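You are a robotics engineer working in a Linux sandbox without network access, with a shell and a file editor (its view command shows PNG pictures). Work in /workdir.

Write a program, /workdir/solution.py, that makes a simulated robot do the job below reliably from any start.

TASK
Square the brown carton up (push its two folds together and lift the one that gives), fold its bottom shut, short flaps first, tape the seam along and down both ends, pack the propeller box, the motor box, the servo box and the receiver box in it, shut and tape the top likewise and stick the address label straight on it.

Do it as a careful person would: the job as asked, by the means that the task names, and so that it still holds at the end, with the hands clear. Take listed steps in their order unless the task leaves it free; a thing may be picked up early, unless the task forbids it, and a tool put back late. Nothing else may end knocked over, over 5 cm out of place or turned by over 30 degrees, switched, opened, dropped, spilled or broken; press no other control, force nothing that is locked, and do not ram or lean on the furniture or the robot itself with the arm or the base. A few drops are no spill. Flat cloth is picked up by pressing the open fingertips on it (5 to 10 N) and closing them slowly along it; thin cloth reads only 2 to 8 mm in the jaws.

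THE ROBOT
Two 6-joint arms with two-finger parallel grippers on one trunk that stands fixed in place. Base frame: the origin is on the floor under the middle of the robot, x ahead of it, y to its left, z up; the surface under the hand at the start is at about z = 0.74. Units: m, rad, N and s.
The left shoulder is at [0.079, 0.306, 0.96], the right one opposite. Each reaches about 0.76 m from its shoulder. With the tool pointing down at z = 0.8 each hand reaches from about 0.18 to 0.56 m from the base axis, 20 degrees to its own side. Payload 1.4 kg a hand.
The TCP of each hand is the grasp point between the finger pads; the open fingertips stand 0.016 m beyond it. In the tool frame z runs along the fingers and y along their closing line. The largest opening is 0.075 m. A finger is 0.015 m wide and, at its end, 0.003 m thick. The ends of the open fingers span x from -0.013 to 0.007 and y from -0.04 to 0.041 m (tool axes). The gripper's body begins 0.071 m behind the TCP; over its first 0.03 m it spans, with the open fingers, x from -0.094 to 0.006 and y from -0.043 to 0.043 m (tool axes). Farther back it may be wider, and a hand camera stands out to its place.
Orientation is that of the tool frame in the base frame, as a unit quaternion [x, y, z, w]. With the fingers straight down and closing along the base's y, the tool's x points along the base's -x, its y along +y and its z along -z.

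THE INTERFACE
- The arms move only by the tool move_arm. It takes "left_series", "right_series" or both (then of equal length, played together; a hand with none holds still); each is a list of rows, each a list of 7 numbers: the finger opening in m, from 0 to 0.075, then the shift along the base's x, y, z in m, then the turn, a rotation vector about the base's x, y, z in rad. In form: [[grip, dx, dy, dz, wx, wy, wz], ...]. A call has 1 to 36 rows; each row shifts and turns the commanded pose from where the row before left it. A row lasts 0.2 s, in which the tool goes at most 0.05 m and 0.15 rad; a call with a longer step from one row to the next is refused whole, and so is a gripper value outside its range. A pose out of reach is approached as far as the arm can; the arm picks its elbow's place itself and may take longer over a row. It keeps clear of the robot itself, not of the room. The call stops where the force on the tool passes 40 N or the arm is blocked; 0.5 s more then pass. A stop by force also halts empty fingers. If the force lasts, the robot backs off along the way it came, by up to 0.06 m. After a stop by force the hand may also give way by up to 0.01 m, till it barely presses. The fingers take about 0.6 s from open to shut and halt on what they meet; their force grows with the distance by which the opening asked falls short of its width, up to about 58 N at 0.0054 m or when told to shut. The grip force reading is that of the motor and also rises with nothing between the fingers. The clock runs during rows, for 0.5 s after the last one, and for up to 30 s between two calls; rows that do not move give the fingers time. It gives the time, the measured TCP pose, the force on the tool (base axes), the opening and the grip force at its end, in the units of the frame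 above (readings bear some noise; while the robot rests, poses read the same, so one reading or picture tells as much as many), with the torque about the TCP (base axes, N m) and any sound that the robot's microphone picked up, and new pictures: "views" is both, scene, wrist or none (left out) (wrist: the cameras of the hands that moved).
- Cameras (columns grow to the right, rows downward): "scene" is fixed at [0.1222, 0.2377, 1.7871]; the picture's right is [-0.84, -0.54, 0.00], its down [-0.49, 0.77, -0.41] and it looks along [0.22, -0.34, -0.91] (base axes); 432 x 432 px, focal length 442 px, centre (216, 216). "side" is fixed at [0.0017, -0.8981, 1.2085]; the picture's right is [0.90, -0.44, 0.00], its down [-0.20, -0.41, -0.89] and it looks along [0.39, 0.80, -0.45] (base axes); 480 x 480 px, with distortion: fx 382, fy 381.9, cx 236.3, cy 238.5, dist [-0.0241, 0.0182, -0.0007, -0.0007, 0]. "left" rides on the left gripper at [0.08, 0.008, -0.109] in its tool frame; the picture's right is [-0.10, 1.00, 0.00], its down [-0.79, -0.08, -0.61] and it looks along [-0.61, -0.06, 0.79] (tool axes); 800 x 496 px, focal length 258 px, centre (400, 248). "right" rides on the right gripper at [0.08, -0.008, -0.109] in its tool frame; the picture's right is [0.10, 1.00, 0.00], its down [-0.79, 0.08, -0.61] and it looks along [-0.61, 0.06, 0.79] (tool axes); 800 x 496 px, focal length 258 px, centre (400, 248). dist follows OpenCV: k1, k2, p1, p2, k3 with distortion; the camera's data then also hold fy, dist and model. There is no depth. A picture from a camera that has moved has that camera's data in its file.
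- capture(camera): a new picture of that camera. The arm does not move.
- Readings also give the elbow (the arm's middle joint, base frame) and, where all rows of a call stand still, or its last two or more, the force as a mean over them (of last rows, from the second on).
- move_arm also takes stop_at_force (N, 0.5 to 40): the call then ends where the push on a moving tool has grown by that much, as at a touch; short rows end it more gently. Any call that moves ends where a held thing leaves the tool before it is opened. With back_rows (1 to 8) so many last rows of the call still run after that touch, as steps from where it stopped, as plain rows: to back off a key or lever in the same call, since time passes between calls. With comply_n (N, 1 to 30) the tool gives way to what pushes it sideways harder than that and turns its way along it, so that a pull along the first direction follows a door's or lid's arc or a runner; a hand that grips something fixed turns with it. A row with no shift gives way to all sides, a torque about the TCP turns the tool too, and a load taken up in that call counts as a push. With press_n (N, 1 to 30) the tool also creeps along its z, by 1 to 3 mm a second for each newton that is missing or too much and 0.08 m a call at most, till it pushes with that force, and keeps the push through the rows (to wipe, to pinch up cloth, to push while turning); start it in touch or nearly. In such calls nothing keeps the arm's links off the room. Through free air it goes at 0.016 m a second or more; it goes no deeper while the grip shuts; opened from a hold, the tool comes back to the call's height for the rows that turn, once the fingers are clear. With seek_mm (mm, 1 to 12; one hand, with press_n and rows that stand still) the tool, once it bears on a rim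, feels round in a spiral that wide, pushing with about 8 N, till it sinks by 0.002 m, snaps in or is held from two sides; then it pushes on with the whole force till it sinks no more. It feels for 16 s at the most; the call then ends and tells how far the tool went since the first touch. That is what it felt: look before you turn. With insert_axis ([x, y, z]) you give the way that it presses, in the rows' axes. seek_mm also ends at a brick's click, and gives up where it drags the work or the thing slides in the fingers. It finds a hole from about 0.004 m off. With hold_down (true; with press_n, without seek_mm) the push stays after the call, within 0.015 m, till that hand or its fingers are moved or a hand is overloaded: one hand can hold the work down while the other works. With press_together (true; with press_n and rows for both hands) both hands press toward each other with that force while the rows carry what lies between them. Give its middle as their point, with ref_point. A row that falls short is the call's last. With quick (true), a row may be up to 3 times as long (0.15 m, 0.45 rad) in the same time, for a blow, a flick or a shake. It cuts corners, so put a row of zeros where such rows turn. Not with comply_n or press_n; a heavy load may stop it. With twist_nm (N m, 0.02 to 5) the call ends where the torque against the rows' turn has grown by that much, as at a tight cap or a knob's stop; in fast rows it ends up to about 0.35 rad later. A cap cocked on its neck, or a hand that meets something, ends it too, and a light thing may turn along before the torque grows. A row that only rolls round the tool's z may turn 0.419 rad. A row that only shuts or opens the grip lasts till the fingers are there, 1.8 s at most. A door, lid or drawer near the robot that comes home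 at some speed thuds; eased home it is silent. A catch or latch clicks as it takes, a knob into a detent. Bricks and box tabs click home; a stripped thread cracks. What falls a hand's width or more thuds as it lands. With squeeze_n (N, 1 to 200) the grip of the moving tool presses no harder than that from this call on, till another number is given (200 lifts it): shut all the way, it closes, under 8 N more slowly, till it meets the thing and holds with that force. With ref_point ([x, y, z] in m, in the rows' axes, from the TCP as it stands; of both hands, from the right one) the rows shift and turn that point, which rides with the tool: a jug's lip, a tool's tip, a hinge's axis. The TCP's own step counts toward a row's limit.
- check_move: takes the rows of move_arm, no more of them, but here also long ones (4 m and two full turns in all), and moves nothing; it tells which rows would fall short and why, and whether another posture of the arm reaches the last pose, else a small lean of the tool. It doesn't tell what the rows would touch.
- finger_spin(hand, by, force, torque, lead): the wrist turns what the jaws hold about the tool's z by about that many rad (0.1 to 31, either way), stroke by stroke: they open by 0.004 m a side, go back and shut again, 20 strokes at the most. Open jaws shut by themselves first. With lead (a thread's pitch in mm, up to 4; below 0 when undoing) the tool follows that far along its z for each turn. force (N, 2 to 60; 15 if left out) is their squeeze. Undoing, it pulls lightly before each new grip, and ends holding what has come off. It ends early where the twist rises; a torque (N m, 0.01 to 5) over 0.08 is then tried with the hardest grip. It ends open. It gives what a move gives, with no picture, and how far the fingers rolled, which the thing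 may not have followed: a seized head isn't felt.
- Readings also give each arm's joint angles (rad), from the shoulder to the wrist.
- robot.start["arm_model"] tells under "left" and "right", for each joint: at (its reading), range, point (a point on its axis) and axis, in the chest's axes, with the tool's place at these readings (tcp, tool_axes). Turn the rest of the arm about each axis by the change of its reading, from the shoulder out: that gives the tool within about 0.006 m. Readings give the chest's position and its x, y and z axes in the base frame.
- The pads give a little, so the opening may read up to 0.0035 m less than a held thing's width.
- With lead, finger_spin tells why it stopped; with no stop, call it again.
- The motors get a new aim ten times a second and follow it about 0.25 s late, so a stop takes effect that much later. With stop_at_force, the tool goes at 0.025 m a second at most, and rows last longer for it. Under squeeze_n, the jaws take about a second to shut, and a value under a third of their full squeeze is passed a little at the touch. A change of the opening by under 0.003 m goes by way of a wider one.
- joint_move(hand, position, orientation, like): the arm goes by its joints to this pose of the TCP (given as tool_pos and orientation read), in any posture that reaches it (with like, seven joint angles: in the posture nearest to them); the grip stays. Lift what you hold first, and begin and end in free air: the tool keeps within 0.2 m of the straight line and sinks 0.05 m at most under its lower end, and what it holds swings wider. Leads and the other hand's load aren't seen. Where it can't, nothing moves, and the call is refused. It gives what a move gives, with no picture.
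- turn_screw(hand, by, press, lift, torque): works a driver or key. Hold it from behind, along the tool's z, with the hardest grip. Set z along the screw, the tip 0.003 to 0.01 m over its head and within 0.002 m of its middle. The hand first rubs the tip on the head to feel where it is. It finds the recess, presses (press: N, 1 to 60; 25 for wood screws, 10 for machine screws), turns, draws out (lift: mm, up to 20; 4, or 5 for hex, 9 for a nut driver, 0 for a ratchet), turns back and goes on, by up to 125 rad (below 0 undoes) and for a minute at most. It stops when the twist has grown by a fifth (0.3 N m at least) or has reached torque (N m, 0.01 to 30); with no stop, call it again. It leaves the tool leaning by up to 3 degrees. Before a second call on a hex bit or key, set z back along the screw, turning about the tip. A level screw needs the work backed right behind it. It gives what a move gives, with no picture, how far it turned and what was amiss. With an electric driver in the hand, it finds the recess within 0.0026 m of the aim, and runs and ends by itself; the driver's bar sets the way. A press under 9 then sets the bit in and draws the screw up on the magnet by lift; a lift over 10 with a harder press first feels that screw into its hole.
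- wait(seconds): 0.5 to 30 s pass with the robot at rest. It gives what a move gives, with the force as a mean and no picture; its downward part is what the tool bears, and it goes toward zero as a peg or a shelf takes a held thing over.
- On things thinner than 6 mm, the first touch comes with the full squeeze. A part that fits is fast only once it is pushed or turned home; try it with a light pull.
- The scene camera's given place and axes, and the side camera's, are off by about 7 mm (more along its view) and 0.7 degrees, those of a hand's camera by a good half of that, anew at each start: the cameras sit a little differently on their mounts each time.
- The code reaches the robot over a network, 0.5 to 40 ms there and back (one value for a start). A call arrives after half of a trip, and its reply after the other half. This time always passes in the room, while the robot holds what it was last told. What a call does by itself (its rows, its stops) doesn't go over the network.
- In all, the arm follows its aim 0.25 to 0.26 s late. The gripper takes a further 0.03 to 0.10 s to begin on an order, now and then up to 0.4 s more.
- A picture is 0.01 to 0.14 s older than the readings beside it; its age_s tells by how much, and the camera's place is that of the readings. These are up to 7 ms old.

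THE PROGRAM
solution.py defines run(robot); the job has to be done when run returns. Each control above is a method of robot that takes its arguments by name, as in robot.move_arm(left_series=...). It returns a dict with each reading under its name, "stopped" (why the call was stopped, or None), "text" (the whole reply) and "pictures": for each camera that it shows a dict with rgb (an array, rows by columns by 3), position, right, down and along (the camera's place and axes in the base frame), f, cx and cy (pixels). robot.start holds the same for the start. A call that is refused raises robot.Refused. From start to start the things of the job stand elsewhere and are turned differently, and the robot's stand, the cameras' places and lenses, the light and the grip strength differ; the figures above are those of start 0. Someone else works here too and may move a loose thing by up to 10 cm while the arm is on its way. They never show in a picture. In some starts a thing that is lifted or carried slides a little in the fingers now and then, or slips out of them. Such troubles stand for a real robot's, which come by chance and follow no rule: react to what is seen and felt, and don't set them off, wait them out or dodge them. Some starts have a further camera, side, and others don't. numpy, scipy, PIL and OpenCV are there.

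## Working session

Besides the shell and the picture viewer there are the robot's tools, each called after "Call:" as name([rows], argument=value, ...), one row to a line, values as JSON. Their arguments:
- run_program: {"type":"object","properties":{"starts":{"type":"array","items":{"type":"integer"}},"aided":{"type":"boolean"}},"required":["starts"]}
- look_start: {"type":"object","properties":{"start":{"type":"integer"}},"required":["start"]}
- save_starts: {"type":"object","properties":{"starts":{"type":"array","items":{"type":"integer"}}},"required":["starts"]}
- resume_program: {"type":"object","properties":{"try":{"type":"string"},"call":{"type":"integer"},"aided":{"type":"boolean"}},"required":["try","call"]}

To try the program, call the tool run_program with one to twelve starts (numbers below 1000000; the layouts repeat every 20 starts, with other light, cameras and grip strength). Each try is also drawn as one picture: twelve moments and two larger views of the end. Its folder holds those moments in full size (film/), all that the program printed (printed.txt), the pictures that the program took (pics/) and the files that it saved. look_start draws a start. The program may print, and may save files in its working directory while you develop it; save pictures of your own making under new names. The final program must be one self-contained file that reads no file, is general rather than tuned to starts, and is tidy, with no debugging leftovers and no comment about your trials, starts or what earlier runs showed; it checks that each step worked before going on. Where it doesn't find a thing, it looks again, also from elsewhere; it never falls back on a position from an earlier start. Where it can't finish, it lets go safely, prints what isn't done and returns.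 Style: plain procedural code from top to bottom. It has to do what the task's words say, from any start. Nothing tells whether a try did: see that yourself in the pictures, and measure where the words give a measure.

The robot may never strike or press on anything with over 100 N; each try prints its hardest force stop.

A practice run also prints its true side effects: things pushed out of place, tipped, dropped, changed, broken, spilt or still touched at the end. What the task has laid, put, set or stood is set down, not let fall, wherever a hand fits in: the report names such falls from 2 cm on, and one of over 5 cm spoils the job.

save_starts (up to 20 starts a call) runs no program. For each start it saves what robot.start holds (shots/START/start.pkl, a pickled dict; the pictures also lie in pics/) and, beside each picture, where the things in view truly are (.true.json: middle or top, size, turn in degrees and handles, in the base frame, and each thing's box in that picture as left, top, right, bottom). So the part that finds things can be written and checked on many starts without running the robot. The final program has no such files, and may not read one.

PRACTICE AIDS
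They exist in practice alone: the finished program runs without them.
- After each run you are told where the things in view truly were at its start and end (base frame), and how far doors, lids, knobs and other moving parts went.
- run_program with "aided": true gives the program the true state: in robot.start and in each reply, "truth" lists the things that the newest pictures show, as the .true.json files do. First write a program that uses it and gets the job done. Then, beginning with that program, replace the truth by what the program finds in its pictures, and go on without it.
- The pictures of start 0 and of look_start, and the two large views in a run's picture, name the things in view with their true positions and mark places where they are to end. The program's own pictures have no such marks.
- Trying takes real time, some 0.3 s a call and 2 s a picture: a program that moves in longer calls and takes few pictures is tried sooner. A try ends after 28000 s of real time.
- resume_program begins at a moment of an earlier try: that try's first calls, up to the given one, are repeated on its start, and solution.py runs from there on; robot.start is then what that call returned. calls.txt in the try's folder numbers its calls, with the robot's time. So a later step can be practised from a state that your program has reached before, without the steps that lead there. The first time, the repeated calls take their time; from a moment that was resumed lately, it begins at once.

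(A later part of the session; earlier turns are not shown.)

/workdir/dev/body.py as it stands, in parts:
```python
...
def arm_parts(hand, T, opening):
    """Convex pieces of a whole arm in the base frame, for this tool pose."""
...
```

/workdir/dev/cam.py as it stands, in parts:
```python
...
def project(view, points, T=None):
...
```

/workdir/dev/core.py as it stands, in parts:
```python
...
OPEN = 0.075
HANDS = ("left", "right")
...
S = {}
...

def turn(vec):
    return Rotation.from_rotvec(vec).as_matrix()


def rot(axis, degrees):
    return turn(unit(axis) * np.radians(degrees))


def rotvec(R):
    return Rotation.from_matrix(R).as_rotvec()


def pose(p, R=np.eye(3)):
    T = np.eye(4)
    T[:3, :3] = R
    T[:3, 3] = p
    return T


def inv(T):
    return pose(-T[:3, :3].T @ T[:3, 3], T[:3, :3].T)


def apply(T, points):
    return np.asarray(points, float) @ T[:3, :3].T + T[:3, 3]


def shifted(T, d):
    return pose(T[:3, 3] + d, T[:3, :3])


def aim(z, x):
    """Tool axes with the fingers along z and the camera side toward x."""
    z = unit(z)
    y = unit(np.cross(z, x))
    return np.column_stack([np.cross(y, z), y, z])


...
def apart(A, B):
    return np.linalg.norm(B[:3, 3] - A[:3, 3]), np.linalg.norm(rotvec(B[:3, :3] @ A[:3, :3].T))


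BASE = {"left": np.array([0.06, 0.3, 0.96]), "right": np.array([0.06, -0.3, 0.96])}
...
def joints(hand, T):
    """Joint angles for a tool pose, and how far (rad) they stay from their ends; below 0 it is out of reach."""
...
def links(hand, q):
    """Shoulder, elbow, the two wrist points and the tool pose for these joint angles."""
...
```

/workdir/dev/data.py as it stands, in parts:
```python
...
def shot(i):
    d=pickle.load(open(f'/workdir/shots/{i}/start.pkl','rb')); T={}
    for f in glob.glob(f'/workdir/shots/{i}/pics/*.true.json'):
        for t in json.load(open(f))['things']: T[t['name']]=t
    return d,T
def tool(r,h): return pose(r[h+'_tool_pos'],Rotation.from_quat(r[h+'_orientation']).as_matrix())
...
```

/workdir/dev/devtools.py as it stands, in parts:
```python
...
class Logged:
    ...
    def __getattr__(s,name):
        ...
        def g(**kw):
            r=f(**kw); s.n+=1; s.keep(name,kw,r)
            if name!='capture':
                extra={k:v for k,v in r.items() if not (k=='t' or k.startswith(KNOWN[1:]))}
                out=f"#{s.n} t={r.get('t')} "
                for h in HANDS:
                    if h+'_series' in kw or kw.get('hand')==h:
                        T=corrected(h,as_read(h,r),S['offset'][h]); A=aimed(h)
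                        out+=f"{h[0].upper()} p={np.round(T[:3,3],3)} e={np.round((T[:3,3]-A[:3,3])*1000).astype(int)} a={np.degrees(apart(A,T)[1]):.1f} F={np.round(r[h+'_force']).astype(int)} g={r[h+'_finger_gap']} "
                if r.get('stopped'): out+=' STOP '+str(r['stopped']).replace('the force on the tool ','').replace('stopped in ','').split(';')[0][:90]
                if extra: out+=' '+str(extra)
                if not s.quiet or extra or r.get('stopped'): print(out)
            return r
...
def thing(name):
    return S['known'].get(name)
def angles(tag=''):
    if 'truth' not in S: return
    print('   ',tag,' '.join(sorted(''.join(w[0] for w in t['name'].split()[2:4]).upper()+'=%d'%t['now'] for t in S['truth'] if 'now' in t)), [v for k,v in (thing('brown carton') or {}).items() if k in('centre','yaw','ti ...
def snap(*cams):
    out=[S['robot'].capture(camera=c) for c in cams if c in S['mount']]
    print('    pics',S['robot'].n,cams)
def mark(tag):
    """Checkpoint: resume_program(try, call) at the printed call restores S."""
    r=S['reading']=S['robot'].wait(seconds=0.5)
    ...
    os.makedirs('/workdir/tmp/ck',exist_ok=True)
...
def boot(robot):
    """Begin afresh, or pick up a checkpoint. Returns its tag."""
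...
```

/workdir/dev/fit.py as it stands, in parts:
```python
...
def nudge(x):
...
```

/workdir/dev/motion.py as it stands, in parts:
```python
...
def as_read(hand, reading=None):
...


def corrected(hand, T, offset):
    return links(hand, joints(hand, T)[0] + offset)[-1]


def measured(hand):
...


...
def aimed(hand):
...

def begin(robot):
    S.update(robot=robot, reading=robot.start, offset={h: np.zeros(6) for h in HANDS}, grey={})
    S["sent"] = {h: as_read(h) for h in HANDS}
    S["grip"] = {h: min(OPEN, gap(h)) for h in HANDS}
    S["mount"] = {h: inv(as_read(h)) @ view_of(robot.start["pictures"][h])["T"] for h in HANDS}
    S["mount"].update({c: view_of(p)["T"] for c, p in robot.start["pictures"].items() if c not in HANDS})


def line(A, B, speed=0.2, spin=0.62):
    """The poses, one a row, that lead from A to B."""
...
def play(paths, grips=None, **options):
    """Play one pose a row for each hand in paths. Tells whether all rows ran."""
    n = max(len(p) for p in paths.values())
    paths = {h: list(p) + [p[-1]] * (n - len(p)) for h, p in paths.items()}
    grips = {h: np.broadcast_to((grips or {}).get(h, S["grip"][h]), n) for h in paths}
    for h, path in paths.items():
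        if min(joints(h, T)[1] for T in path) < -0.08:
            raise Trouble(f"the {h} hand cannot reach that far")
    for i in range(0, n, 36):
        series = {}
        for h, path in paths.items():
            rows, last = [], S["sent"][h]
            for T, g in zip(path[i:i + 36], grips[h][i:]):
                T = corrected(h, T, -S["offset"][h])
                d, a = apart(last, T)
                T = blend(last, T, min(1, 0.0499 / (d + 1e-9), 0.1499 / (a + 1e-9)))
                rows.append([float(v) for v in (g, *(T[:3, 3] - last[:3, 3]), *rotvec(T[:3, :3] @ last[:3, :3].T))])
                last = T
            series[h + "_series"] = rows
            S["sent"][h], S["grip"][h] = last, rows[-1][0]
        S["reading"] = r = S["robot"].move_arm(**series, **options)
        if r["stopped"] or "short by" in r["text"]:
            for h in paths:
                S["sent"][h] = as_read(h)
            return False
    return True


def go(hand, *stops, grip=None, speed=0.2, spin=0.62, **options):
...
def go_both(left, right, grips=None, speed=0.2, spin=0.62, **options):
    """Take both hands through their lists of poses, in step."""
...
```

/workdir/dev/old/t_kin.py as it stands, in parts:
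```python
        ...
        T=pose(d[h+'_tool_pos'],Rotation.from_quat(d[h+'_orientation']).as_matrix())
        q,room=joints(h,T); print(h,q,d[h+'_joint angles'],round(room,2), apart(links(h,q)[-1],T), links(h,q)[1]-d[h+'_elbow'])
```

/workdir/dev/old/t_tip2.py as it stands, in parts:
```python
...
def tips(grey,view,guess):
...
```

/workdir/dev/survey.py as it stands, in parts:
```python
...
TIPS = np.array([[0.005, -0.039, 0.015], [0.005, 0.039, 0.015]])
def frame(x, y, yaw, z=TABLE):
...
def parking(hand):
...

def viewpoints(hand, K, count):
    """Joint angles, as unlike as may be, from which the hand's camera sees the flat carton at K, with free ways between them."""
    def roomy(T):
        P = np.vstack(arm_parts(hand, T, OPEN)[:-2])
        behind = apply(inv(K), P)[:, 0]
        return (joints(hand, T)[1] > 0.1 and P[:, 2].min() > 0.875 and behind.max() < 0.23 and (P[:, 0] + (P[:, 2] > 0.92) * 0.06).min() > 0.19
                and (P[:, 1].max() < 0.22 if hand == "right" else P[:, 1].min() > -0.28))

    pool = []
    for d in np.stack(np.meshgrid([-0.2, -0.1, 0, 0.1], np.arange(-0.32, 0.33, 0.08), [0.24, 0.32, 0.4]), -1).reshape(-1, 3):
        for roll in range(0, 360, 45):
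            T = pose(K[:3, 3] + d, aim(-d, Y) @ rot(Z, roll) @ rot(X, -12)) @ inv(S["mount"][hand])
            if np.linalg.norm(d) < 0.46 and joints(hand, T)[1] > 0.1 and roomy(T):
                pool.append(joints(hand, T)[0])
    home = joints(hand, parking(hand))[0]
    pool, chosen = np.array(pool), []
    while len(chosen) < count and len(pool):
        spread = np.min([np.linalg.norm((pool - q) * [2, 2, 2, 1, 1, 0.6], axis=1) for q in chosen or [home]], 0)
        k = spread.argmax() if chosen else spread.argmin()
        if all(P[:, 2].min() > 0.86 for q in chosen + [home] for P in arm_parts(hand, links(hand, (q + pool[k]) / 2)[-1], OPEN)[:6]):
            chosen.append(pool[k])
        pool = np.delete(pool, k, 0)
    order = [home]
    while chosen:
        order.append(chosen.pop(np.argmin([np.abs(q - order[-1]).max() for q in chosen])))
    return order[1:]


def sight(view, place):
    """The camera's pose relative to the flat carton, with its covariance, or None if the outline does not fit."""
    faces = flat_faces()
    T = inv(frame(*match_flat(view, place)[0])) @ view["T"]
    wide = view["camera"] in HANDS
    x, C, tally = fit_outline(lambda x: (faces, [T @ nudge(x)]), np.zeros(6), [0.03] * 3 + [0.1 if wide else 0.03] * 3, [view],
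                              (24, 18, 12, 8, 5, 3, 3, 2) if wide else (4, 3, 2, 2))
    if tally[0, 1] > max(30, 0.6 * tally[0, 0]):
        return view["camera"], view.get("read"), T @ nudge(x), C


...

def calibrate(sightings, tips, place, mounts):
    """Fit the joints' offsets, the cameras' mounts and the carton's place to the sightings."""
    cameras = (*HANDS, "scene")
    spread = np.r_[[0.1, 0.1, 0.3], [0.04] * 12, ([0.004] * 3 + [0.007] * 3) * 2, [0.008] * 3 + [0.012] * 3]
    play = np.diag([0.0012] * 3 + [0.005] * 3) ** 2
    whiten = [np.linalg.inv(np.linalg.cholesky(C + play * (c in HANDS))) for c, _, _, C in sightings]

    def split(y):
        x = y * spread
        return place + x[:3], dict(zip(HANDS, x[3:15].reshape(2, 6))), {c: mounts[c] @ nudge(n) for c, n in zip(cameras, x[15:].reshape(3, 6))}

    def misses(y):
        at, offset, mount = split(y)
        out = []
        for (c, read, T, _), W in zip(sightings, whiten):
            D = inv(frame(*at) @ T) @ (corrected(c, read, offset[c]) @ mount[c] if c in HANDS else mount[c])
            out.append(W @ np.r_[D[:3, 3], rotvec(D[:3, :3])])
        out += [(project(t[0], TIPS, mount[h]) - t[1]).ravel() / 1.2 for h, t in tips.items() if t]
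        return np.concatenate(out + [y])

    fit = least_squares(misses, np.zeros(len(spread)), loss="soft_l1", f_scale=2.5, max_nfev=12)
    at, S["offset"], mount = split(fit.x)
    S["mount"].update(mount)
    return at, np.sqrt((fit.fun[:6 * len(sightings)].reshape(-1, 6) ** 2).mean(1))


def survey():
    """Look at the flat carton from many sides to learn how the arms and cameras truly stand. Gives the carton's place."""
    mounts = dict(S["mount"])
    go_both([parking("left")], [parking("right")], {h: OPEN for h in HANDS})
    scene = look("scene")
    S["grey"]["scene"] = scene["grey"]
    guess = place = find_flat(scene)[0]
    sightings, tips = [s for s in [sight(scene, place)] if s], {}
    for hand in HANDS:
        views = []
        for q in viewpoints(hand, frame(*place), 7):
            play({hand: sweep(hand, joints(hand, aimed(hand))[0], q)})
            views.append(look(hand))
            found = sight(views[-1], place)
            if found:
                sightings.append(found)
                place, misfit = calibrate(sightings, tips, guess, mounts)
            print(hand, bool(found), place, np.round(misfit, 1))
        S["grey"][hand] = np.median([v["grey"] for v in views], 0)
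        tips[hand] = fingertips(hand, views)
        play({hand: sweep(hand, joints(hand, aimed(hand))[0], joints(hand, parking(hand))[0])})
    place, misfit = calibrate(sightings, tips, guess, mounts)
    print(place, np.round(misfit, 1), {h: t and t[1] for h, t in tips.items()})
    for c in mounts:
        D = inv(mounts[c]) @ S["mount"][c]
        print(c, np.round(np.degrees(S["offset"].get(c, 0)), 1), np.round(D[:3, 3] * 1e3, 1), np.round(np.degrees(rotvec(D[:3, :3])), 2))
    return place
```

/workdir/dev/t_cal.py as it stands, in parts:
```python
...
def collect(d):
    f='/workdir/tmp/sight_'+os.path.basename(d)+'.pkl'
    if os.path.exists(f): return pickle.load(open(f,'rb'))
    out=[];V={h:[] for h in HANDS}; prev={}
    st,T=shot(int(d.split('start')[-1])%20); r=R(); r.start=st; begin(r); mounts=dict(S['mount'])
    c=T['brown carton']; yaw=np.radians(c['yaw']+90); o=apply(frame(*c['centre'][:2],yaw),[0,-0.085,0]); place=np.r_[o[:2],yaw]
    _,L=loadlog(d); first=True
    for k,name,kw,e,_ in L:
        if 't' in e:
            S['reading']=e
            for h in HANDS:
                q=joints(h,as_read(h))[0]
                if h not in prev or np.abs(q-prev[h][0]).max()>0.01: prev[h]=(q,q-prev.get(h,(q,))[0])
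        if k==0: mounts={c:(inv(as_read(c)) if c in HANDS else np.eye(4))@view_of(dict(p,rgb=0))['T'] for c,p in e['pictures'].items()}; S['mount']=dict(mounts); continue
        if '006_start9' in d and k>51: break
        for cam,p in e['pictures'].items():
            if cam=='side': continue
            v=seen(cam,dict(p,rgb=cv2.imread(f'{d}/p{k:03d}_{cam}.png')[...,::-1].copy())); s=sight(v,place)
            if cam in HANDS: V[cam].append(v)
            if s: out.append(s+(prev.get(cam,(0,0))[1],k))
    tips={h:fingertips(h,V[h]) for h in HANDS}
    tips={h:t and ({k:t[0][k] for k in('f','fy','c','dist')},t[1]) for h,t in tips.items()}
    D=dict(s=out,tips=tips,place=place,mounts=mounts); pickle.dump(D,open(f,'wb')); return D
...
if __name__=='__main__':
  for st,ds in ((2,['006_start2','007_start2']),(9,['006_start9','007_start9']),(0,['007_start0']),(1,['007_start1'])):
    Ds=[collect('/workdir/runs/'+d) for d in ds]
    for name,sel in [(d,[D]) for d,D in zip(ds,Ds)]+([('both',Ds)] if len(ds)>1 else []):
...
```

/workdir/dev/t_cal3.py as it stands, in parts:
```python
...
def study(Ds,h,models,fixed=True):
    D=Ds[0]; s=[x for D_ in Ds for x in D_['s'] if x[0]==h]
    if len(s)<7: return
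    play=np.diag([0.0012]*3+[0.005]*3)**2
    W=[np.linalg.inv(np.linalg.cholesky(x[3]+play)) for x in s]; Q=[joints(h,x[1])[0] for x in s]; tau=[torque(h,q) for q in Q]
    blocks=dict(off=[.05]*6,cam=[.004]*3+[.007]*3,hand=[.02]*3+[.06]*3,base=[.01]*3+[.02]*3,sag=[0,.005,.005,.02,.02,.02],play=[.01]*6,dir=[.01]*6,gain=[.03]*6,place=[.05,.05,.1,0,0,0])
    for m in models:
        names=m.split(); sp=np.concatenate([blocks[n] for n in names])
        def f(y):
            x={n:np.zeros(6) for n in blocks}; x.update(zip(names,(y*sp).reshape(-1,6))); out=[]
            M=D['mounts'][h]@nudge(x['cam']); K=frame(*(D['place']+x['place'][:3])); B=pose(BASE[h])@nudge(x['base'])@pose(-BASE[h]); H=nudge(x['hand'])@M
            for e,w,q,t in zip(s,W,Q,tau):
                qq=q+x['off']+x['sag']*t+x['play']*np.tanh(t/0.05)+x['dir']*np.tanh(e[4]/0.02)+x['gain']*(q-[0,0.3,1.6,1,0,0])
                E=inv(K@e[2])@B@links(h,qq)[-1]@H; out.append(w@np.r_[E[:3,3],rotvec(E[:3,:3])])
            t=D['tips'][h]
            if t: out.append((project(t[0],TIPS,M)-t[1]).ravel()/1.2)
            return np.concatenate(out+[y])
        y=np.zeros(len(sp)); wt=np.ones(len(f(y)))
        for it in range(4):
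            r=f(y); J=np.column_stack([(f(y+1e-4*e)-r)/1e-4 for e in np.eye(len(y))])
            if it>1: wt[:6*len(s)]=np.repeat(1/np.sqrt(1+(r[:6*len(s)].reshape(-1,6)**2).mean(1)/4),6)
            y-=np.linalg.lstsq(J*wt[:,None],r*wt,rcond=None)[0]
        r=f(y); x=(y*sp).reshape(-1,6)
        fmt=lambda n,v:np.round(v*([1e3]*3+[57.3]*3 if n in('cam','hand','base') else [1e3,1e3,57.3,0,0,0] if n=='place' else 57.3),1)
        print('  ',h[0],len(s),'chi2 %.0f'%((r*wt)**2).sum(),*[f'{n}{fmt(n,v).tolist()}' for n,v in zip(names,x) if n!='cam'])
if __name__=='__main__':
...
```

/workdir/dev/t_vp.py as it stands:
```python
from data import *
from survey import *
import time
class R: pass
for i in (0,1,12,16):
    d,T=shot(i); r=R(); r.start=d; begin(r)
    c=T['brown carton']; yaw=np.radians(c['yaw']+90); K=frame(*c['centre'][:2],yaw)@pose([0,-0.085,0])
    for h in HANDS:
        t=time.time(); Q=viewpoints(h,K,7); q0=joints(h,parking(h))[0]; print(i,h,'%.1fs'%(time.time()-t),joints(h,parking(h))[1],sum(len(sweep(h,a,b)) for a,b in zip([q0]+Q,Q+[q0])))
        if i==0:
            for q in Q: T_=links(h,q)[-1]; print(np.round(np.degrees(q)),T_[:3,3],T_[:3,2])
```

View /workdir/tmp/m.png

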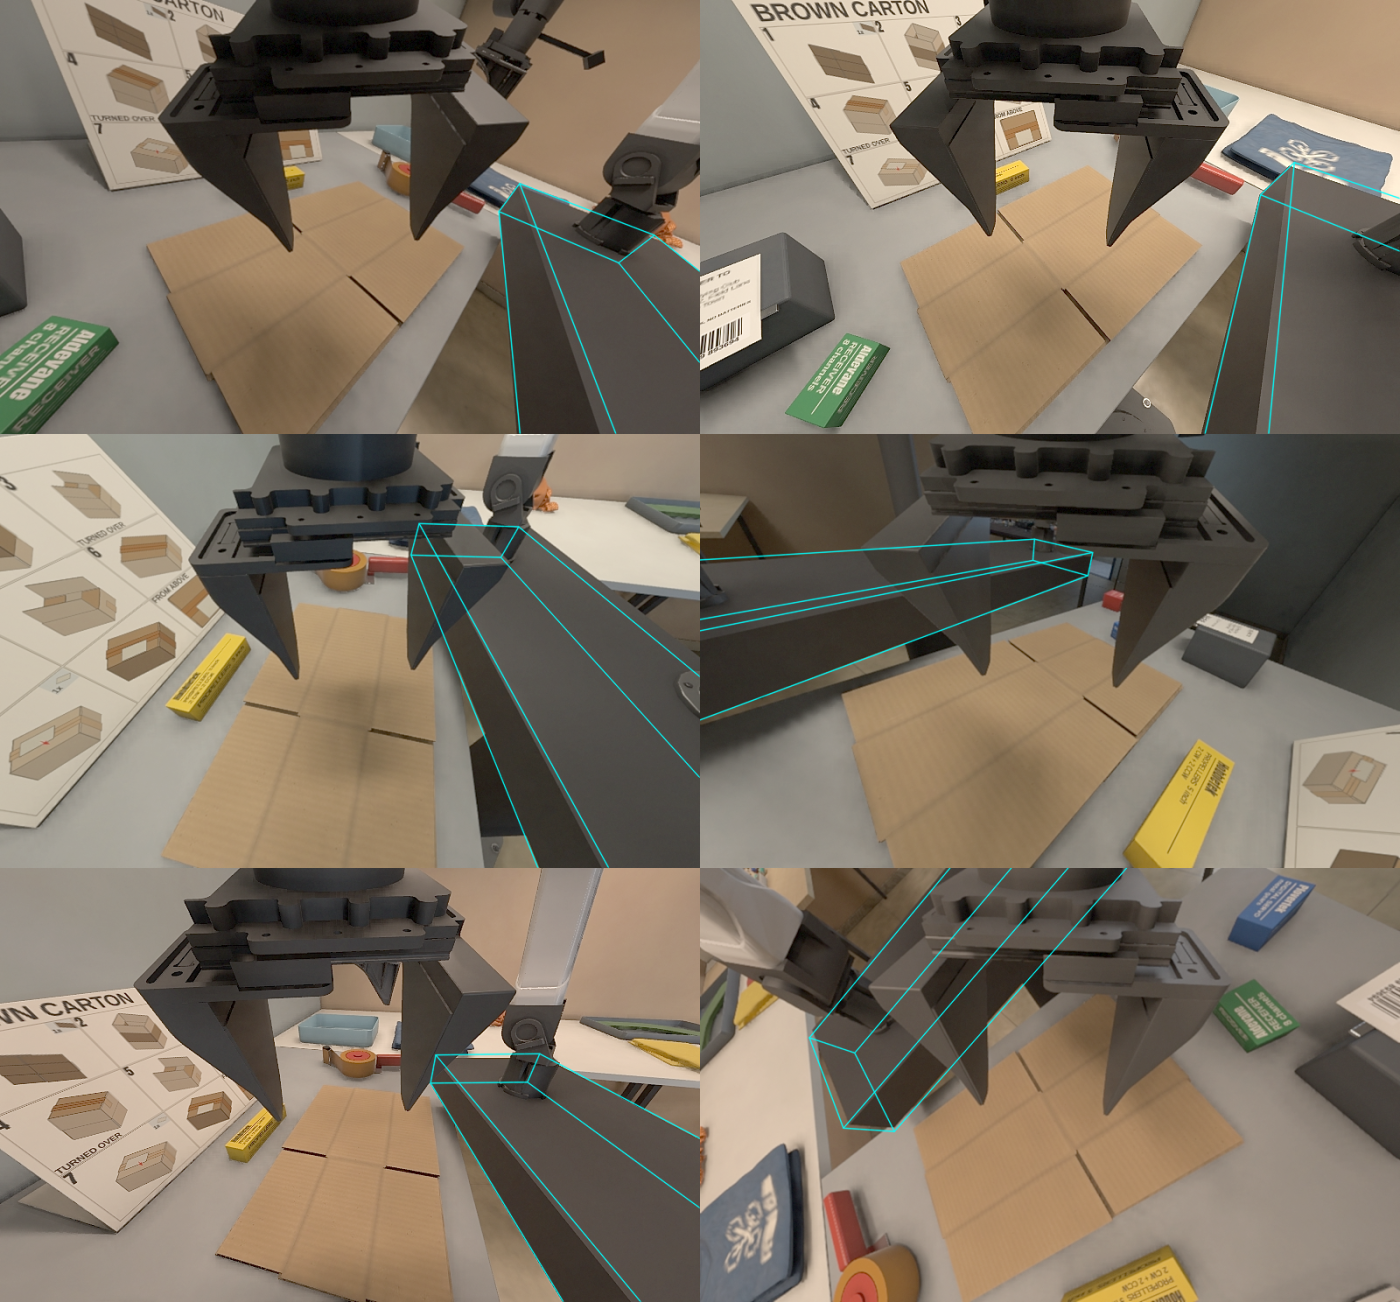

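```bash
cd /workdir/dev; cat > t_cal5.py <<'EOF'
from t_cal import *
def study(Ds,h,st):
    D=Ds[0]; s=[x for D_ in Ds for x in D_['s'] if x[0]==h]
    play=np.diag([0.0012]*3+[0.004]*3)**2
    W=[np.linalg.inv(np.linalg.cholesky(x[3]+play)) for x in s]; Q=[joints(h,x[1])[0] for x in s]
    sp=np.r_[[.05]*6,[.004]*3,[.007]*3,[.02]*3]; K=frame(*D['place'])
    def true(x,q,dq): return shifted(links(h,q+x[:6]-np.radians([0,0,0,.25,.35,.4])*np.tanh(dq/0.02))[-1],x[12:15])
    def f(y):
        x=y*sp; M=D['mounts'][h]@nudge(x[6:12]); out=[]
        for e,w,q in zip(s,W,Q):
            E=inv(K@e[2])@true(x,q,e[4])@M; out.append(w@np.r_[E[:3,3],rotvec(E[:3,:3])])
        t=D['tips'][h]
        if t: out.append((project(t[0],TIPS,M)-t[1]).ravel()/1.2)
        return np.concatenate(out+[y])
    y=np.zeros(len(sp)); wt=np.ones(len(f(y)))
    for it in range(4):
        r=f(y); J=np.column_stack([(f(y+1e-4*e)-r)/1e-4 for e in np.eye(len(y))])
        if it>1: wt[:6*len(s)]=np.repeat(1/np.sqrt(1+(r[:6*len(s)].reshape(-1,6)**2).mean(1)/4),6)
        y-=np.linalg.lstsq(J*wt[:,None],r*wt,rcond=None)[0]
    x=y*sp; T0=tool(shot(st)[0],h); q0=joints(h,T0)[0]
    sd=np.sqrt(np.diag(np.linalg.inv(J.T@J)))*sp
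    print(st,h[0],len(s),'chi2 %.0f'%((f(y)*wt)**2).sum(),'off',np.round(np.degrees(x[:6]),1),'shift',np.round(x[12:]*1e3,1),'+-',np.round(sd[12:]*1e3,1),'err at start',np.round((true(x,q0,0*q0)-T0)[:3,3]*1e3,1),np.round(T0[:3,3],2))
for st,ds in ((2,['006_start2','007_start2']),(9,['006_start9','007_start9']),(0,['007_start0']),(1,['007_start1'])):
    Ds=[collect('/workdir/runs/'+d) for d in ds]
    for h in HANDS: study(Ds,h,st)
    d=shot(st)[0]
    for h in HANDS:
        q=np.array(d[h+'_joint angles'])[[0,1,3,4,5,6]]; print('    ',q-joints(h,tool(d,h))[0])
EOF
time python t_cal5.py
```

```text
2 l 29 chi2 211 off [-0.2  0.1  0.8  0.3  0.1 -1.8] shift [5.8 1.9 2.6] +- [1.  0.9 1.8] err at start [ 2.7 -2.9 -0.3] [0.24 0.48 0.98]
2 r 27 chi2 182 off [-0.6 -0.6  1.  -0.1  0.6  0.4] shift [2.5 0.1 1. ] +- [0.7 0.8 1.5] err at start [ 0.2 -3.   0.2] [ 0.32 -0.11  0.96]
     [-1.3259 -0.0008  0.0021  0.0004  1.5704 -1.3069]
     [ 0.0027 -0.0024  0.0041 -0.0022  1.5754 -0.0003]
9 l 28 chi2 186 off [ 0.9  0.3  0.4  3.6 -0.5 -2.7] shift [11.8  1.9  4.7] +- [1.3 1.2 2.1] err at start [-3.9 -5.4  5.3] [0.28 0.43 1.01]
9 r 7 chi2 47 off [-0.6 -0.6  0.1  4.6  0.9 -6.9] shift [19.5  4.5 -7.2] +- [1.4 1.5 4.5] err at start [ 0.9 -5.6 -0.8] [ 0.33 -0.22  0.96]
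     [-0.927  -0.0004  0.0015 -0.0001  1.5702 -0.9069]
     [ 0.0011 -0.0018  0.0023 -0.0009  1.5626  0.0001]
0 l 7 chi2 50 off [ 1.6  0.2  0.1  3.1 -1.5  0.6] shift [ 1.9 -3.8  0.4] +- [2.  2.1 3.3] err at start [-11.9  -5.2   1.6] [0.3  0.4  0.96]
0 r 5 chi2 38 off [-1.1 -0.9 -1.3  4.   1.5  0.3] shift [  9.5   0.1 -10.5] +- [1.4 1.9 6.8] err at start [-0.9 -0.8  1.1] [ 0.3  -0.26  0.96]
     [-0.6523  0.0003  0.0013  0.0012  1.5711 -0.6323]
     [ 0.0002 -0.0012  0.0023 -0.0007  1.5566  0.0012]
1 l 7 chi2 59 off [ 0.6  2.  -2.6 -2.5  0.8  3.3] shift [-23.4  -4.4   6.2] +- [2.3 2.  3.2] err at start [-12.   17.2   7.3] [0.21 0.5  1.  ]
1 r 7 chi2 52 off [ 0.2 -1.7  0.7  1.7 -1.4 -0. ] shift [ 7.6 -0.6 -7.7] +- [1.8 2.2 3.6] err at start [-3.4  0.2 -1.7] [ 0.29 -0.41  0.96]
     [-1.5984 -0.0006  0.0014 -0.0017  1.5704 -1.5834]
     [-0.0019  0.0008  0.0013 -0.0008  1.5845 -0.0019]
real	0m3.579s
user	0m3.676s
sys	0m0.112s
```

```bash
cd /workdir/dev; python - <<'EOF'
import re
s=open('survey.py').read()
a=s.index('def viewpoints'); b=s.index('def sight(')
s=s[:a]+'''def viewpoints(hand, K, count):
    """Joint angles, as unlike as may be, from which the hand's camera sees the flat carton at K, with free ways between them."""
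    def roomy(T):
        P = np.vstack(arm_parts(hand, T, OPEN)[:-2])
        return (P[:, 2].min() > 0.845 and apply(inv(K), P)[:, 0].max() < 0.24 and np.maximum(P[:, 0] - 0.19, P[:, 2] - 0.9).min() > 0
                and np.hypot(P[:, 0] + 0.047, P[:, 1]).min() > 0.14 and (P[:, 1].max() < 0.24 if hand == "right" else P[:, 1].min() > -0.32))

    chance, pool = np.random.default_rng(0), []
    for _ in range(2500):
        d = chance.uniform([-0.25, -0.33, 0.19], [0.15, 0.33, 0.42])
        R = aim(-d, Y) @ rot(Z, chance.uniform(0, 360)) @ rot(X, chance.uniform(-30, 0)) @ rot(Y, chance.uniform(-25, 25))
        T = pose(K[:3, 3] + d, R) @ inv(S["mount"][hand])
        q, room = joints(hand, T)
        if np.linalg.norm(d) < 0.45 and room > 0.12 and roomy(T):
            pool.append(q)
    home = joints(hand, parking(hand))[0]
    pool, chosen = np.array(pool), []
    while len(chosen) < count and len(pool):
        spread = np.min([np.linalg.norm((pool - q) * [2, 2, 2, 1, 1.3, 0.5], axis=1) for q in chosen or [home]], 0)
        k = spread.argmax() if chosen else spread.argmin()
        if all(roomy(links(hand, q + s * (pool[k] - q))[-1]) for q in chosen + [home] for s in (0.3, 0.7)):
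            chosen.append(pool[k])
        pool = np.delete(pool, k, 0)
    order = [home]
    while chosen:
        order.append(chosen.pop(np.argmin([np.abs(q - order[-1]).max() for q in chosen])))
    return order[1:]


'''+s[b:]
a=s.index('def calibrate'); b=s.index('def survey(')
s=s[:a]+'''def calibrate(sightings, tips, place, mounts):
    """Fit the arms' errors, the cameras' mounts and the carton's place to the sightings."""
    cameras = (*HANDS, "scene")
    spread = np.r_[[0.1, 0.1, 0.3], [0.015, 0.015, 0.02, 0.045, 0.03, 0.05, 0.005, 0.005, 0.005] * 2,
                   ([0.004] * 3 + [0.007] * 3) * 2, [0.008] * 3 + [0.012] * 3]
    slack = np.diag([0.0012] * 3 + [0.005] * 3) ** 2
    whiten = [np.linalg.inv(np.linalg.cholesky(C + slack * (c in HANDS))) for c, _, _, C in sightings]
    middle = {h: pose([0.33, BASE[h][1] / 2, 0.87], aim(-Z, -X)) for h in HANDS}

    def split(y):
        x = y * spread
        error = {h: np.r_[e[:6], e[6:] + (middle[h] - truly(h, middle[h], e))[:3, 3] + e[6:]] for h, e in zip(HANDS, x[3:21].reshape(2, 9))}
        return place + x[:3], error, {c: mounts[c] @ nudge(n) for c, n in zip(cameras, x[21:].reshape(3, 6))}

    def misses(y):
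        at, error, mount = split(y)
        out = []
        for (c, read, T, _), W in zip(sightings, whiten):
            D = inv(frame(*at) @ T) @ (truly(c, read, error[c]) @ mount[c] if c in HANDS else mount[c])
            out.append(W @ np.r_[D[:3, 3], rotvec(D[:3, :3])])
        out += [(project(t[0], TIPS, mount[h]) - t[1]).ravel() / 1.2 for h, t in tips.items() if t]
        return np.concatenate(out + [y])

    y = np.zeros(len(spread))
    for step in range(4):
        r = misses(y)
        if step < 2:
            J = np.column_stack([(misses(y + 1e-3 * e) - r) / 1e-3 for e in np.eye(len(y))])
        misfit = np.sqrt((r[:6 * len(sightings)].reshape(-1, 6) ** 2).mean(1))
        weight = np.ones(len(r))
        weight[:6 * len(sightings)] = np.repeat(1 / np.sqrt(1 + (step > 0) * (misfit / 2) ** 4), 6)
        y -= np.linalg.lstsq(J * weight[:, None], r * weight, rcond=None)[0]
    at, S["error"], mount = split(y)
    S["mount"].update(mount)
    return at, misfit


'''+s[b:]
s=s.replace('''            print(hand, bool(found), place, np.round(misfit, 1))\n''','''            print(hand, bool(found), place, np.round(misfit, 1))\n''').replace('''np.round(np.degrees(S["offset"].get(c, 0)), 1)''','''np.round(S["error"].get(c, 0) * np.r_[[57.3] * 6, [1e3] * 3], 1)''').replace('frame(*place), 7)','frame(*place), count)').replace('def survey():','def survey(count=8):')
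open('survey.py','w').write(s)
s=open('motion.py').read()
s=s.replace('''def corrected(hand, T, offset):
    return links(hand, joints(hand, T)[0] + offset)[-1]
''','''def truly(hand, T, error):
    """Where the tool is when it reads T. error holds six joint offsets and a shift."""
    return shifted(links(hand, joints(hand, T)[0] + error[:6])[-1], error[6:])


def to_read(hand, T):
    error = S["error"][hand]
    return links(hand, joints(hand, shifted(T, -error[6:]))[0] - error[:6])[-1]
''').replace('corrected(h, T, -S["offset"][h])','to_read(h, T)').replace('corrected(','truly(').replace('S["offset"]','S["error"]').replace('offset={h: np.zeros(6)','error={h: np.zeros(9)')
open('motion.py','w').write(s)
s=open('devtools.py').read().replace("corrected(h,as_read(h,r),S['offset'][h])","truly(h,as_read(h,r),S['error'][h])"); open('devtools.py','w').write(s)
s=open('core.py').read().replace('''def turn(vec):
    return Rotation.from_rotvec(vec).as_matrix()''','''def turn(vec):
    return cv2.Rodrigues(np.asarray(vec, float))[0]'''); open('core.py','w').write(s)
EOF
python t_vp.py
cat > t_cal6.py <<'EOF'
from t_cal import *
for st,ds in ((2,['006_start2','007_start2']),(9,['006_start9','007_start9']),(0,['007_start0']),(1,['007_start1'])):
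    Ds=[collect('/workdir/runs/'+d) for d in ds]
    for name,sel in [(d,[D]) for d,D in zip(ds,Ds)]+([('both',Ds)] if len(ds)>1 else []):
        D=sel[0]; s=[x[:4] for D_ in sel for x in D_['s']]; S['mount']={}
        at,mis=calibrate(s,D['tips'],D['place'],D['mounts'])
        print(name,[sum(x[0]==c for x in s) for c in('left','right','scene')],'err',np.round((at-D['place'])*[1e3,1e3,57.3],1),'misfit %.2f'%np.sqrt((mis**2).mean()),*[np.round(S['error'][h]*np.r_[[57.3]*6,[1e3]*3],1).tolist() for h in HANDS])
EOF
time python t_cal6.py
```

```text
0 left 2.9s 0.3311374023407805 98
[-30.  25.  92.  50. -29. -48.] [0.3481 0.0077 0.9389] [-0.0595 -0.5218 -0.851 ]
[-55.  40.  55.  73. -33. -22.] [ 0.2241 -0.1229  0.9964] [-0.3474 -0.4591 -0.8176]
[-78.  28.  93.  23.  27. -62.] [ 0.206  -0.1879  0.9103] [ 0.5568 -0.4136 -0.7203]
[ -30.   70.   39.   44.  -57. -102.] [ 0.4822 -0.1355  0.915 ] [-0.2118 -0.8451 -0.4908]
[-77.  47.  44.  62.  29.  47.] [ 0.287  -0.1863  1.0031] [ 0.5694 -0.2813 -0.7724]
[-58.  35.  88.  12. -19. 108.] [ 0.3669 -0.2094  0.9318] [ 0.0902 -0.7414 -0.665 ]
[-64.  -3. 145. -28.  -6.  74.] [ 0.2629 -0.0683  0.9497] [ 0.2881 -0.8587 -0.4237]
0 right 6.0s 0.3107220506541353 124
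[-23.   8.  96.  81.  26. -29.] [ 0.3126 -0.3503  0.9911] [ 0.1053  0.4354 -0.894 ]
[ 30. -62. 161.  37.  -5. -99.] [ 0.2694 -0.248   0.9403] [ 0.6419  0.2632 -0.7202]
[ 69. -46. 160.  40. -42. -91.] [ 0.2498 -0.2068  0.9502] [ 0.7472  0.0761 -0.6603]
[119. -40. 153.  75. -49. -64.] [ 0.1633 -0.1744  0.9727] [ 0.7041  0.2865 -0.6498]
[-25. -43. 130.  66.  27.  85.] [ 0.2636 -0.2676  1.0423] [ 0.5567  0.2444 -0.794 ]
[-60.  36.  99.  68.  54.  98.] [ 0.3707 -0.5156  0.9125] [ 0.5791  0.6079 -0.5432]
[ -35.  -25.  126.   61.   23. -102.] [ 0.2715 -0.4189  0.9797] [ 0.4475  0.1574 -0.8803]
1 left 4.5s 0.3311374023407805 103
1 right 6.7s 0.3107220506541353 81
12 left 2.8s 0.3311374023407805 107
12 right 3.2s 0.3107220506541353 90
16 left 3.6s 0.3311374023407805 95
16 right 4.5s 0.3107220506541353 109
006_start2 [22, 20, 1] err [1.3 0.3 0.5] misfit 1.58 [0.1, 0.1, 0.7, 0.7, 0.3, -2.0, 5.3, -0.4, 1.9] [-0.2, -0.4, 0.9, -0.3, 0.5, 0.5, 3.9, -3.4, 0.6]
007_start2 [7, 7, 1] err [ 1.6 -1.3  0.4] misfit 1.56 [0.3, 0.5, 0.4, 0.1, 0.4, -1.5, 1.0, -1.6, 4.1] [-0.3, -0.7, 0.7, 0.1, 0.6, 0.4, 4.5, -1.3, -1.0]
both [29, 27, 2] err [ 1.4 -0.   0.4] misfit 1.62 [0.2, -0.2, 1.0, 0.2, 0.2, -1.8, 4.8, -1.4, 0.9] [-0.1, -0.7, 1.2, -0.4, 0.5, 0.5, 5.1, -2.6, 0.6]
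006_start9 [21, 1, 1] err [ 3.3 -3.5  0.2] misfit 0.98 [0.7, 0.5, 0.8, 3.0, -0.4, -3.1, 16.1, -0.5, 5.1] [0.3, 0.9, 0.1, 3.1, 1.0, -6.2, 12.2, 0.7, -0.1]
007_start9 [7, 6, 1] err [ 0.3 -0.6 -0.3] misfit 0.93 [0.9, 0.9, 0.8, 2.6, -0.1, -2.3, 10.3, -0.3, 9.0] [0.0, -0.2, 0.8, 3.1, 0.7, -6.3, 17.9, 0.8, -0.2]
both [28, 7, 2] err [-0.4 -0.3  0.1] misfit 1.04 [0.7, 0.3, 1.2, 2.7, -0.3, -2.9, 12.5, 1.0, 5.5] [-0.2, -0.4, 0.2, 4.2, 0.7, -6.8, 17.9, 2.5, -5.8]
007_start0 [7, 5, 1] err [ 1.2 -3.  -0. ] misfit 0.91 [1.0, 0.2, 0.4, 2.5, -1.3, -0.0, 6.3, -3.9, 0.4] [-0.8, -0.3, -0.2, 2.0, 1.6, 0.5, 8.7, -4.1, -2.9]
007_start1 [7, 7, 1] err [0.1 6.2 0.3] misfit 1.09 [0.4, 1.3, -1.5, -3.1, 0.7, 3.0, -21.9, 1.4, 4.1] [0.8, -1.3, 0.6, 1.3, -1.5, 0.3, 7.0, 2.8, -6.1]
real	0m14.162s
user	0m15.050s
sys	0m0.118s
```

```bash
cd /workdir/dev; cat >> motion.py <<'EOF'


def settle(goals, within=0.002, tries=2):
    """Correct what the soft joints leave short of these poses. Gives each hand's lead, the shift that its aim needs."""
    for _ in range(tries):
        paths = {}
        for h, T in goals.items():
            now, A = measured(h), aimed(h)
            d, a = apart(now, T)
            if d > within or a > 0.03:
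                paths[h] = line(A, pose(A[:3, 3] + T[:3, 3] - now[:3, 3], T[:3, :3] @ now[:3, :3].T @ A[:3, :3]))
        if paths:
            play(paths)
    return {h: aimed(h)[:3, 3] - T[:3, 3] for h, T in goals.items()}


def tip(point, R):
    """The tool pose that has the fingertips' middle at this point."""
    return pose(point - R @ [-0.0025, 0, 0.016], R)
EOF
cat > ../solution.py <<'EOF'
import sys; sys.path.insert(0,'/workdir/dev')
from devtools import *
from survey import *
def run(robot):
    boot(robot); S['robot'].quiet=True
    S['place']=p=survey()
    c=thing('brown carton'); yaw=np.radians(c['yaw']+90); o=apply(frame(*c['centre'][:2],yaw),[0,-0.085,0])
    print('err',np.round((p[:2]-o[:2])*1e3,1),np.degrees(p[2]-yaw))
    mark('surveyed'); S['robot'].quiet=False
    K=frame(*p); c,a=K[:3,0],K[:3,1]
    RL=rot(c,-30)@aim(-Z,-c); RR=rot(c,30)@aim(-Z,-c)
    P=lambda y,z:apply(K,[0,y,z])
    go_both([tip(P(0.215,0.12),RL),tip(P(0.215,0.02),RL)],[tip(P(-0.222,0.12),RR),tip(P(-0.222,0.02),RR)],{h:0 for h in HANDS})
    G={'left':tip(P(0.215,0.003),RL),'right':tip(P(-0.218,0.003),RR)}
    go_both([G['left']],[G['right']],speed=0.05); lead=settle(G); print(lead); snap('left','right'); mark('at folds')
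    hinge=-0.035
    def arc(d): return shifted(tip(P(hinge-0.168*np.cos(np.radians(d)),0.003+0.168*np.sin(np.radians(d))),RR),lead['right'])
    for ds in ([0,3,6,10],[15,20,25,30],[40,50,60],[70,80,90]):
        go('right',*[arc(d) for d in ds],speed=0.04); snap('side','scene'); angles(); print(thing('brown carton right wall'))
    mark('square')
    go('right',shifted(aimed('right'),-0.07*a),speed=0.03); snap('side'); print(thing('brown carton right wall'))
    S['robot'].wait(seconds=3); snap('side'); print(thing('brown carton right wall'))
EOF
```

```text
(no output)
```

Call:
run_program(starts=[2], aided=true)

```text
start 2: the program ran to its end; ended at 97 s after 60 calls; force stops 0; side effects: none; picture: runs/008_start2/film.png
truly, at the start (base frame, m): brown carton middle [0.401, -0.038, 0.742], turned -103.0 degrees; propeller box middle [0.577, -0.165, 0.757], turned -105.0 degrees; brown carton inside top [0.357, -0.029, 0.828], turned -103.0 degrees; motor box middle [0.305, 0.18, 0.76], turned 82.0 degrees; servo box middle [0.456, 0.267, 0.758], turned -66.0 degrees; receiver box middle [0.465, 0.155, 0.753], turned 115.0 degrees; address label middle [0.581, 0.193, 0.815], turned -103.0 degrees; brown carton back bottom flap middle [0.272, -0.184, 0.752], turned to 0.0 degrees (shut 90.0, open 0.0); brown carton back wall middle [0.364, -0.204, 0.752], turned to 178.0 degrees (shut 90.0, open 0.0); brown carton front bottom flap middle [0.309, -0.018, 0.742], turned to 0.0 degrees (shut 90.0, open 0.0); brown carton right bottom flap middle [0.268, -0.219, 0.745], turned to -0.0 degrees (shut 90.0, open 0.0); brown carton left bottom flap middle [0.321, 0.016, 0.749], turned to 0.0 degrees (shut 90.0, open 0.0); brown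 carton right wall middle [0.356, -0.239, 0.745], turned to 2.0 degrees (shut 90.0, open 0.0); brown carton left wall middle [0.409, -0.004, 0.749], turned to 2.0 degrees (shut 90.0, open 0.0); brown carton back top flap middle [0.455, -0.225, 0.752], turned to 0.0 degrees (shut 90.0, open 0.0); brown carton front top flap middle [0.493, -0.059, 0.742], turned to 0.0 degrees (shut 90.0, open 0.0)
truly, at the end (base frame, m): brown carton middle [0.403, -0.032, 0.742], turned -102.0 degrees; propeller box middle [0.577, -0.165, 0.757], turned -105.0 degrees; brown carton inside top [0.359, -0.022, 0.828], turned -102.0 degrees; motor box middle [0.305, 0.18, 0.76], turned 82.0 degrees; servo box middle [0.456, 0.267, 0.758], turned -66.0 degrees; receiver box middle [0.465, 0.155, 0.753], turned 115.0 degrees; address label middle [0.581, 0.193, 0.815], turned -103.0 degrees; brown carton left wall middle [0.411, 0.003, 0.749], turned to 2.0 degrees (shut 90.0, open 0.0); brown carton left top flap middle [0.498, -0.017, 0.749], turned to 0.0 degrees (shut 90.0, open 0.0); brown carton left bottom flap middle [0.323, 0.022, 0.749], turned to 0.0 degrees (shut 90.0, open 0.0); brown carton front top flap middle [0.495, -0.052, 0.742], turned to 0.0 degrees (shut 90.0, open 0.0); brown carton front bottom flap middle [0.311, -0.011, 0.742], turned to 0.0 degrees (shut 90.0, open 0.0); brown carton back wall middle [0.366, -0.198, 0.752], turned to 178.0 degrees (shut 90.0, open 0.0); brown carton right wall middle [0.359, -0.232, 0.745], turned to 2.0 degrees (shut 90.0, open 0.0); brown carton back bottom flap middle [0.275, -0.177, 0.752], turned to 0.0 degrees (shut 90.0, open 0.0); brown carton back top flap middle [0.458, -0.218, 0.752], turned to 0.0 degrees (shut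 90.0, open 0.0)
truly, parts that move: brown carton back bottom flap turns from 90 (shut) to 0 (open) degrees: 0 at the start, 0 to 0 on the way, 0 at the end; brown carton back wall turns from 90 (shut) to 0 (open) degrees: 178 at the start, 178 to 178 on the way, 178 at the end; brown carton front bottom flap turns from 90 (shut) to 0 (open) degrees: 0 at the start, 0 to 0 on the way, 0 at the end; brown carton right bottom flap turns from 90 (shut) to 0 (open) degrees: -0 at the start, -0 to -0 on the way, -0 at the end; brown carton left bottom flap turns from 90 (shut) to 0 (open) degrees: 0 at the start, 0 to 0 on the way, 0 at the end; brown carton right wall turns from 90 (shut) to 0 (open) degrees: 2 at the start, 2 to 2 on the way, 2 at the end; brown carton left wall turns from 90 (shut) to 0 (open) degrees: 2 at the start, 2 to 2 on the way, 2 at the end; brown carton back top flap turns from 90 (shut) to 0 (open) degrees: 0 at the start, 0 to 0 on the way, 0 at the end
```

```bash
cd /workdir; grep -v "^left True\|^right True" $(ls -d runs/* | tail -1)/log.txt | cut -c1-330; python dev/mont.py L 3 480 side
```

```text
[ 0.3827 -0.122  -0.2183] [0.2 1.2 1.4 2.6 1.7 2.8 1.6 1.5 3.1 1.2 1.6 1.1 1.6 2.  1.5 1.  1. ] {'left': array([[323.0642, 220.    ],
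       [468.1105, 206.75  ]]), 'right': array([[331.4074, 213.25  ],
       [468.7475, 225.25  ]])}
left [ 0.4  0.8 -0.5  1.2  0.4 -1.3  1.5 -0.1  1.3] [2.3 2.2 4.8] [-0.12 -0.08  0.05]
right [-0.4 -0.3  0.2  0.5  0.3 -0.   2.9 -2.  -2.1] [ 0.   1.1 -1.9] [ 0.37 -0.03 -0.22]
scene [0. 0. 0. 0. 0. 0. 0. 0. 0.] [-1.5  0.8 -6.7] [ 0.06  0.36 -0.13]
side [0. 0. 0. 0. 0. 0. 0. 0. 0.] [0. 0. 0.] [0. 0. 0.]
err [ 0.8 -1.2] 0.49122810070966877
== MARK surveyed call 37 wall 74
#38 t=76.1 L p=[0.424 0.101 0.777] e=[-4  4  3] a=1.0 F=[ 0 -1  1] g=0.0001 R p=[ 0.325 -0.346  0.777] e=[-6  0  3] a=1.5 F=[0 0 0] g=0.0 
#39 t=77.2 L p=[0.427 0.098 0.758] e=[-2  2  1] a=0.7 F=[-3  1  1] g=0.0001 R p=[ 0.33  -0.344  0.758] e=[-2 -2  1] a=1.0 F=[-1 -1  1] g=0.0 
#40 t=78.1 L p=[0.43  0.097 0.756] e=[-1  3  0] a=0.8 F=[-3  0  1] g=0.0001 R p=[ 0.332 -0.341  0.756] e=[-1 -1  0] a=0.9 F=[-1  1  2] g=0.0 
{'left': array([ 0.0016, -0.0022, -0.0009]), 'right': array([ 0.0018,  0.0021, -0.0012])}
    pics 42 ('left', 'right')
#43 t=79.3 
== MARK at folds call 43 wall 80
#44 t=81.4 R p=[ 0.337 -0.324  0.782] e=[ 0 -1 -2] a=0.7 F=[ 0 -1 -2] g=0.0 
    pics 46 ('side', 'scene')
     BB=0 BW=178 LB=0 LT=0 LW=2 RB=0 RT=0 RW=2 [[0.403, -0.032, 0.742], -102.0, 0]
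{'name': 'brown carton right wall', 'centre': [0.359, -0.232, 0.745], 'moves': 'turns', 'axis': [-0.98, 0.22, 0.0], 'pivot': [0.377, -0.149, 0.743], 'now': 2.0, 'shut_open': [90.0, 0.0]}
#47 t=83.7 R p=[ 0.341 -0.305  0.837] e=[ 0 -2 -3] a=0.8 F=[ 0  0 -2] g=0.0 
    pics 49 ('side', 'scene')
     BW=178 FB=0 FT=0 LB=0 LT=0 LW=2 RB=0 RT=0 RW=2 [[0.403, -0.032, 0.742], -102.0, 0]
{'name': 'brown carton right wall', 'centre': [0.359, -0.232, 0.745], 'moves': 'turns', 'axis': [-0.98, 0.22, 0.0], 'pivot': [0.377, -0.149, 0.743], 'now': 2.0, 'shut_open': [90.0, 0.0]}
#50 t=86.7 R p=[ 0.354 -0.244  0.898] e=[ 0 -1 -3] a=0.8 F=[ 0 -1 -2] g=0.0 
    pics 52 ('side', 'scene')
     BB=0 BW=178 FB=0 FT=0 LB=0 LT=0 LW=2 RB=0 RW=2 [[0.403, -0.032, 0.742], -102.0, 0]
{'name': 'brown carton right wall', 'centre': [0.359, -0.232, 0.745], 'moves': 'turns', 'axis': [-0.98, 0.22, 0.0], 'pivot': [0.377, -0.149, 0.743], 'now': 2.0, 'shut_open': [90.0, 0.0]}
#53 t=89.8 R p=[ 0.369 -0.162  0.924] e=[-4 -1  0] a=0.8 F=[-3 -1  0] g=0.0 
    pics 55 ('side', 'scene')
     BB=0 BW=178 FB=0 FT=0 LB=0 LT=0 LW=2 RW=2 [[0.403, -0.032, 0.742], -102.0, 0]
{'name': 'brown carton right wall', 'centre': [0.359, -0.232, 0.745], 'moves': 'turns', 'axis': [-0.98, 0.22, 0.0], 'pivot': [0.377, -0.149, 0.743], 'now': 2.0, 'shut_open': [90.0, 0.0]}
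#56 t=90.9 
== MARK square call 56 wall 92
#57 t=93.8 R p=[ 0.359 -0.231  0.921] e=[ 1 -2 -3] a=1.2 F=[ 4 -1  0] g=0.0 
    pics 58 ('side',)
{'name': 'brown carton right wall', 'centre': [0.359, -0.232, 0.745], 'moves': 'turns', 'axis': [-0.98, 0.22, 0.0], 'pivot': [0.377, -0.149, 0.743], 'now': 2.0, 'shut_open': [90.0, 0.0]}
#59 t=97.4 
    pics 60 ('side',)
{'name': 'brown carton right wall', 'centre': [0.359, -0.232, 0.745], 'moves': 'turns', 'axis': [-0.98, 0.22, 0.0], 'pivot': [0.377, -0.149, 0.743], 'now': 2.0, 'shut_open': [90.0, 0.0]}
(1440, 960)
```

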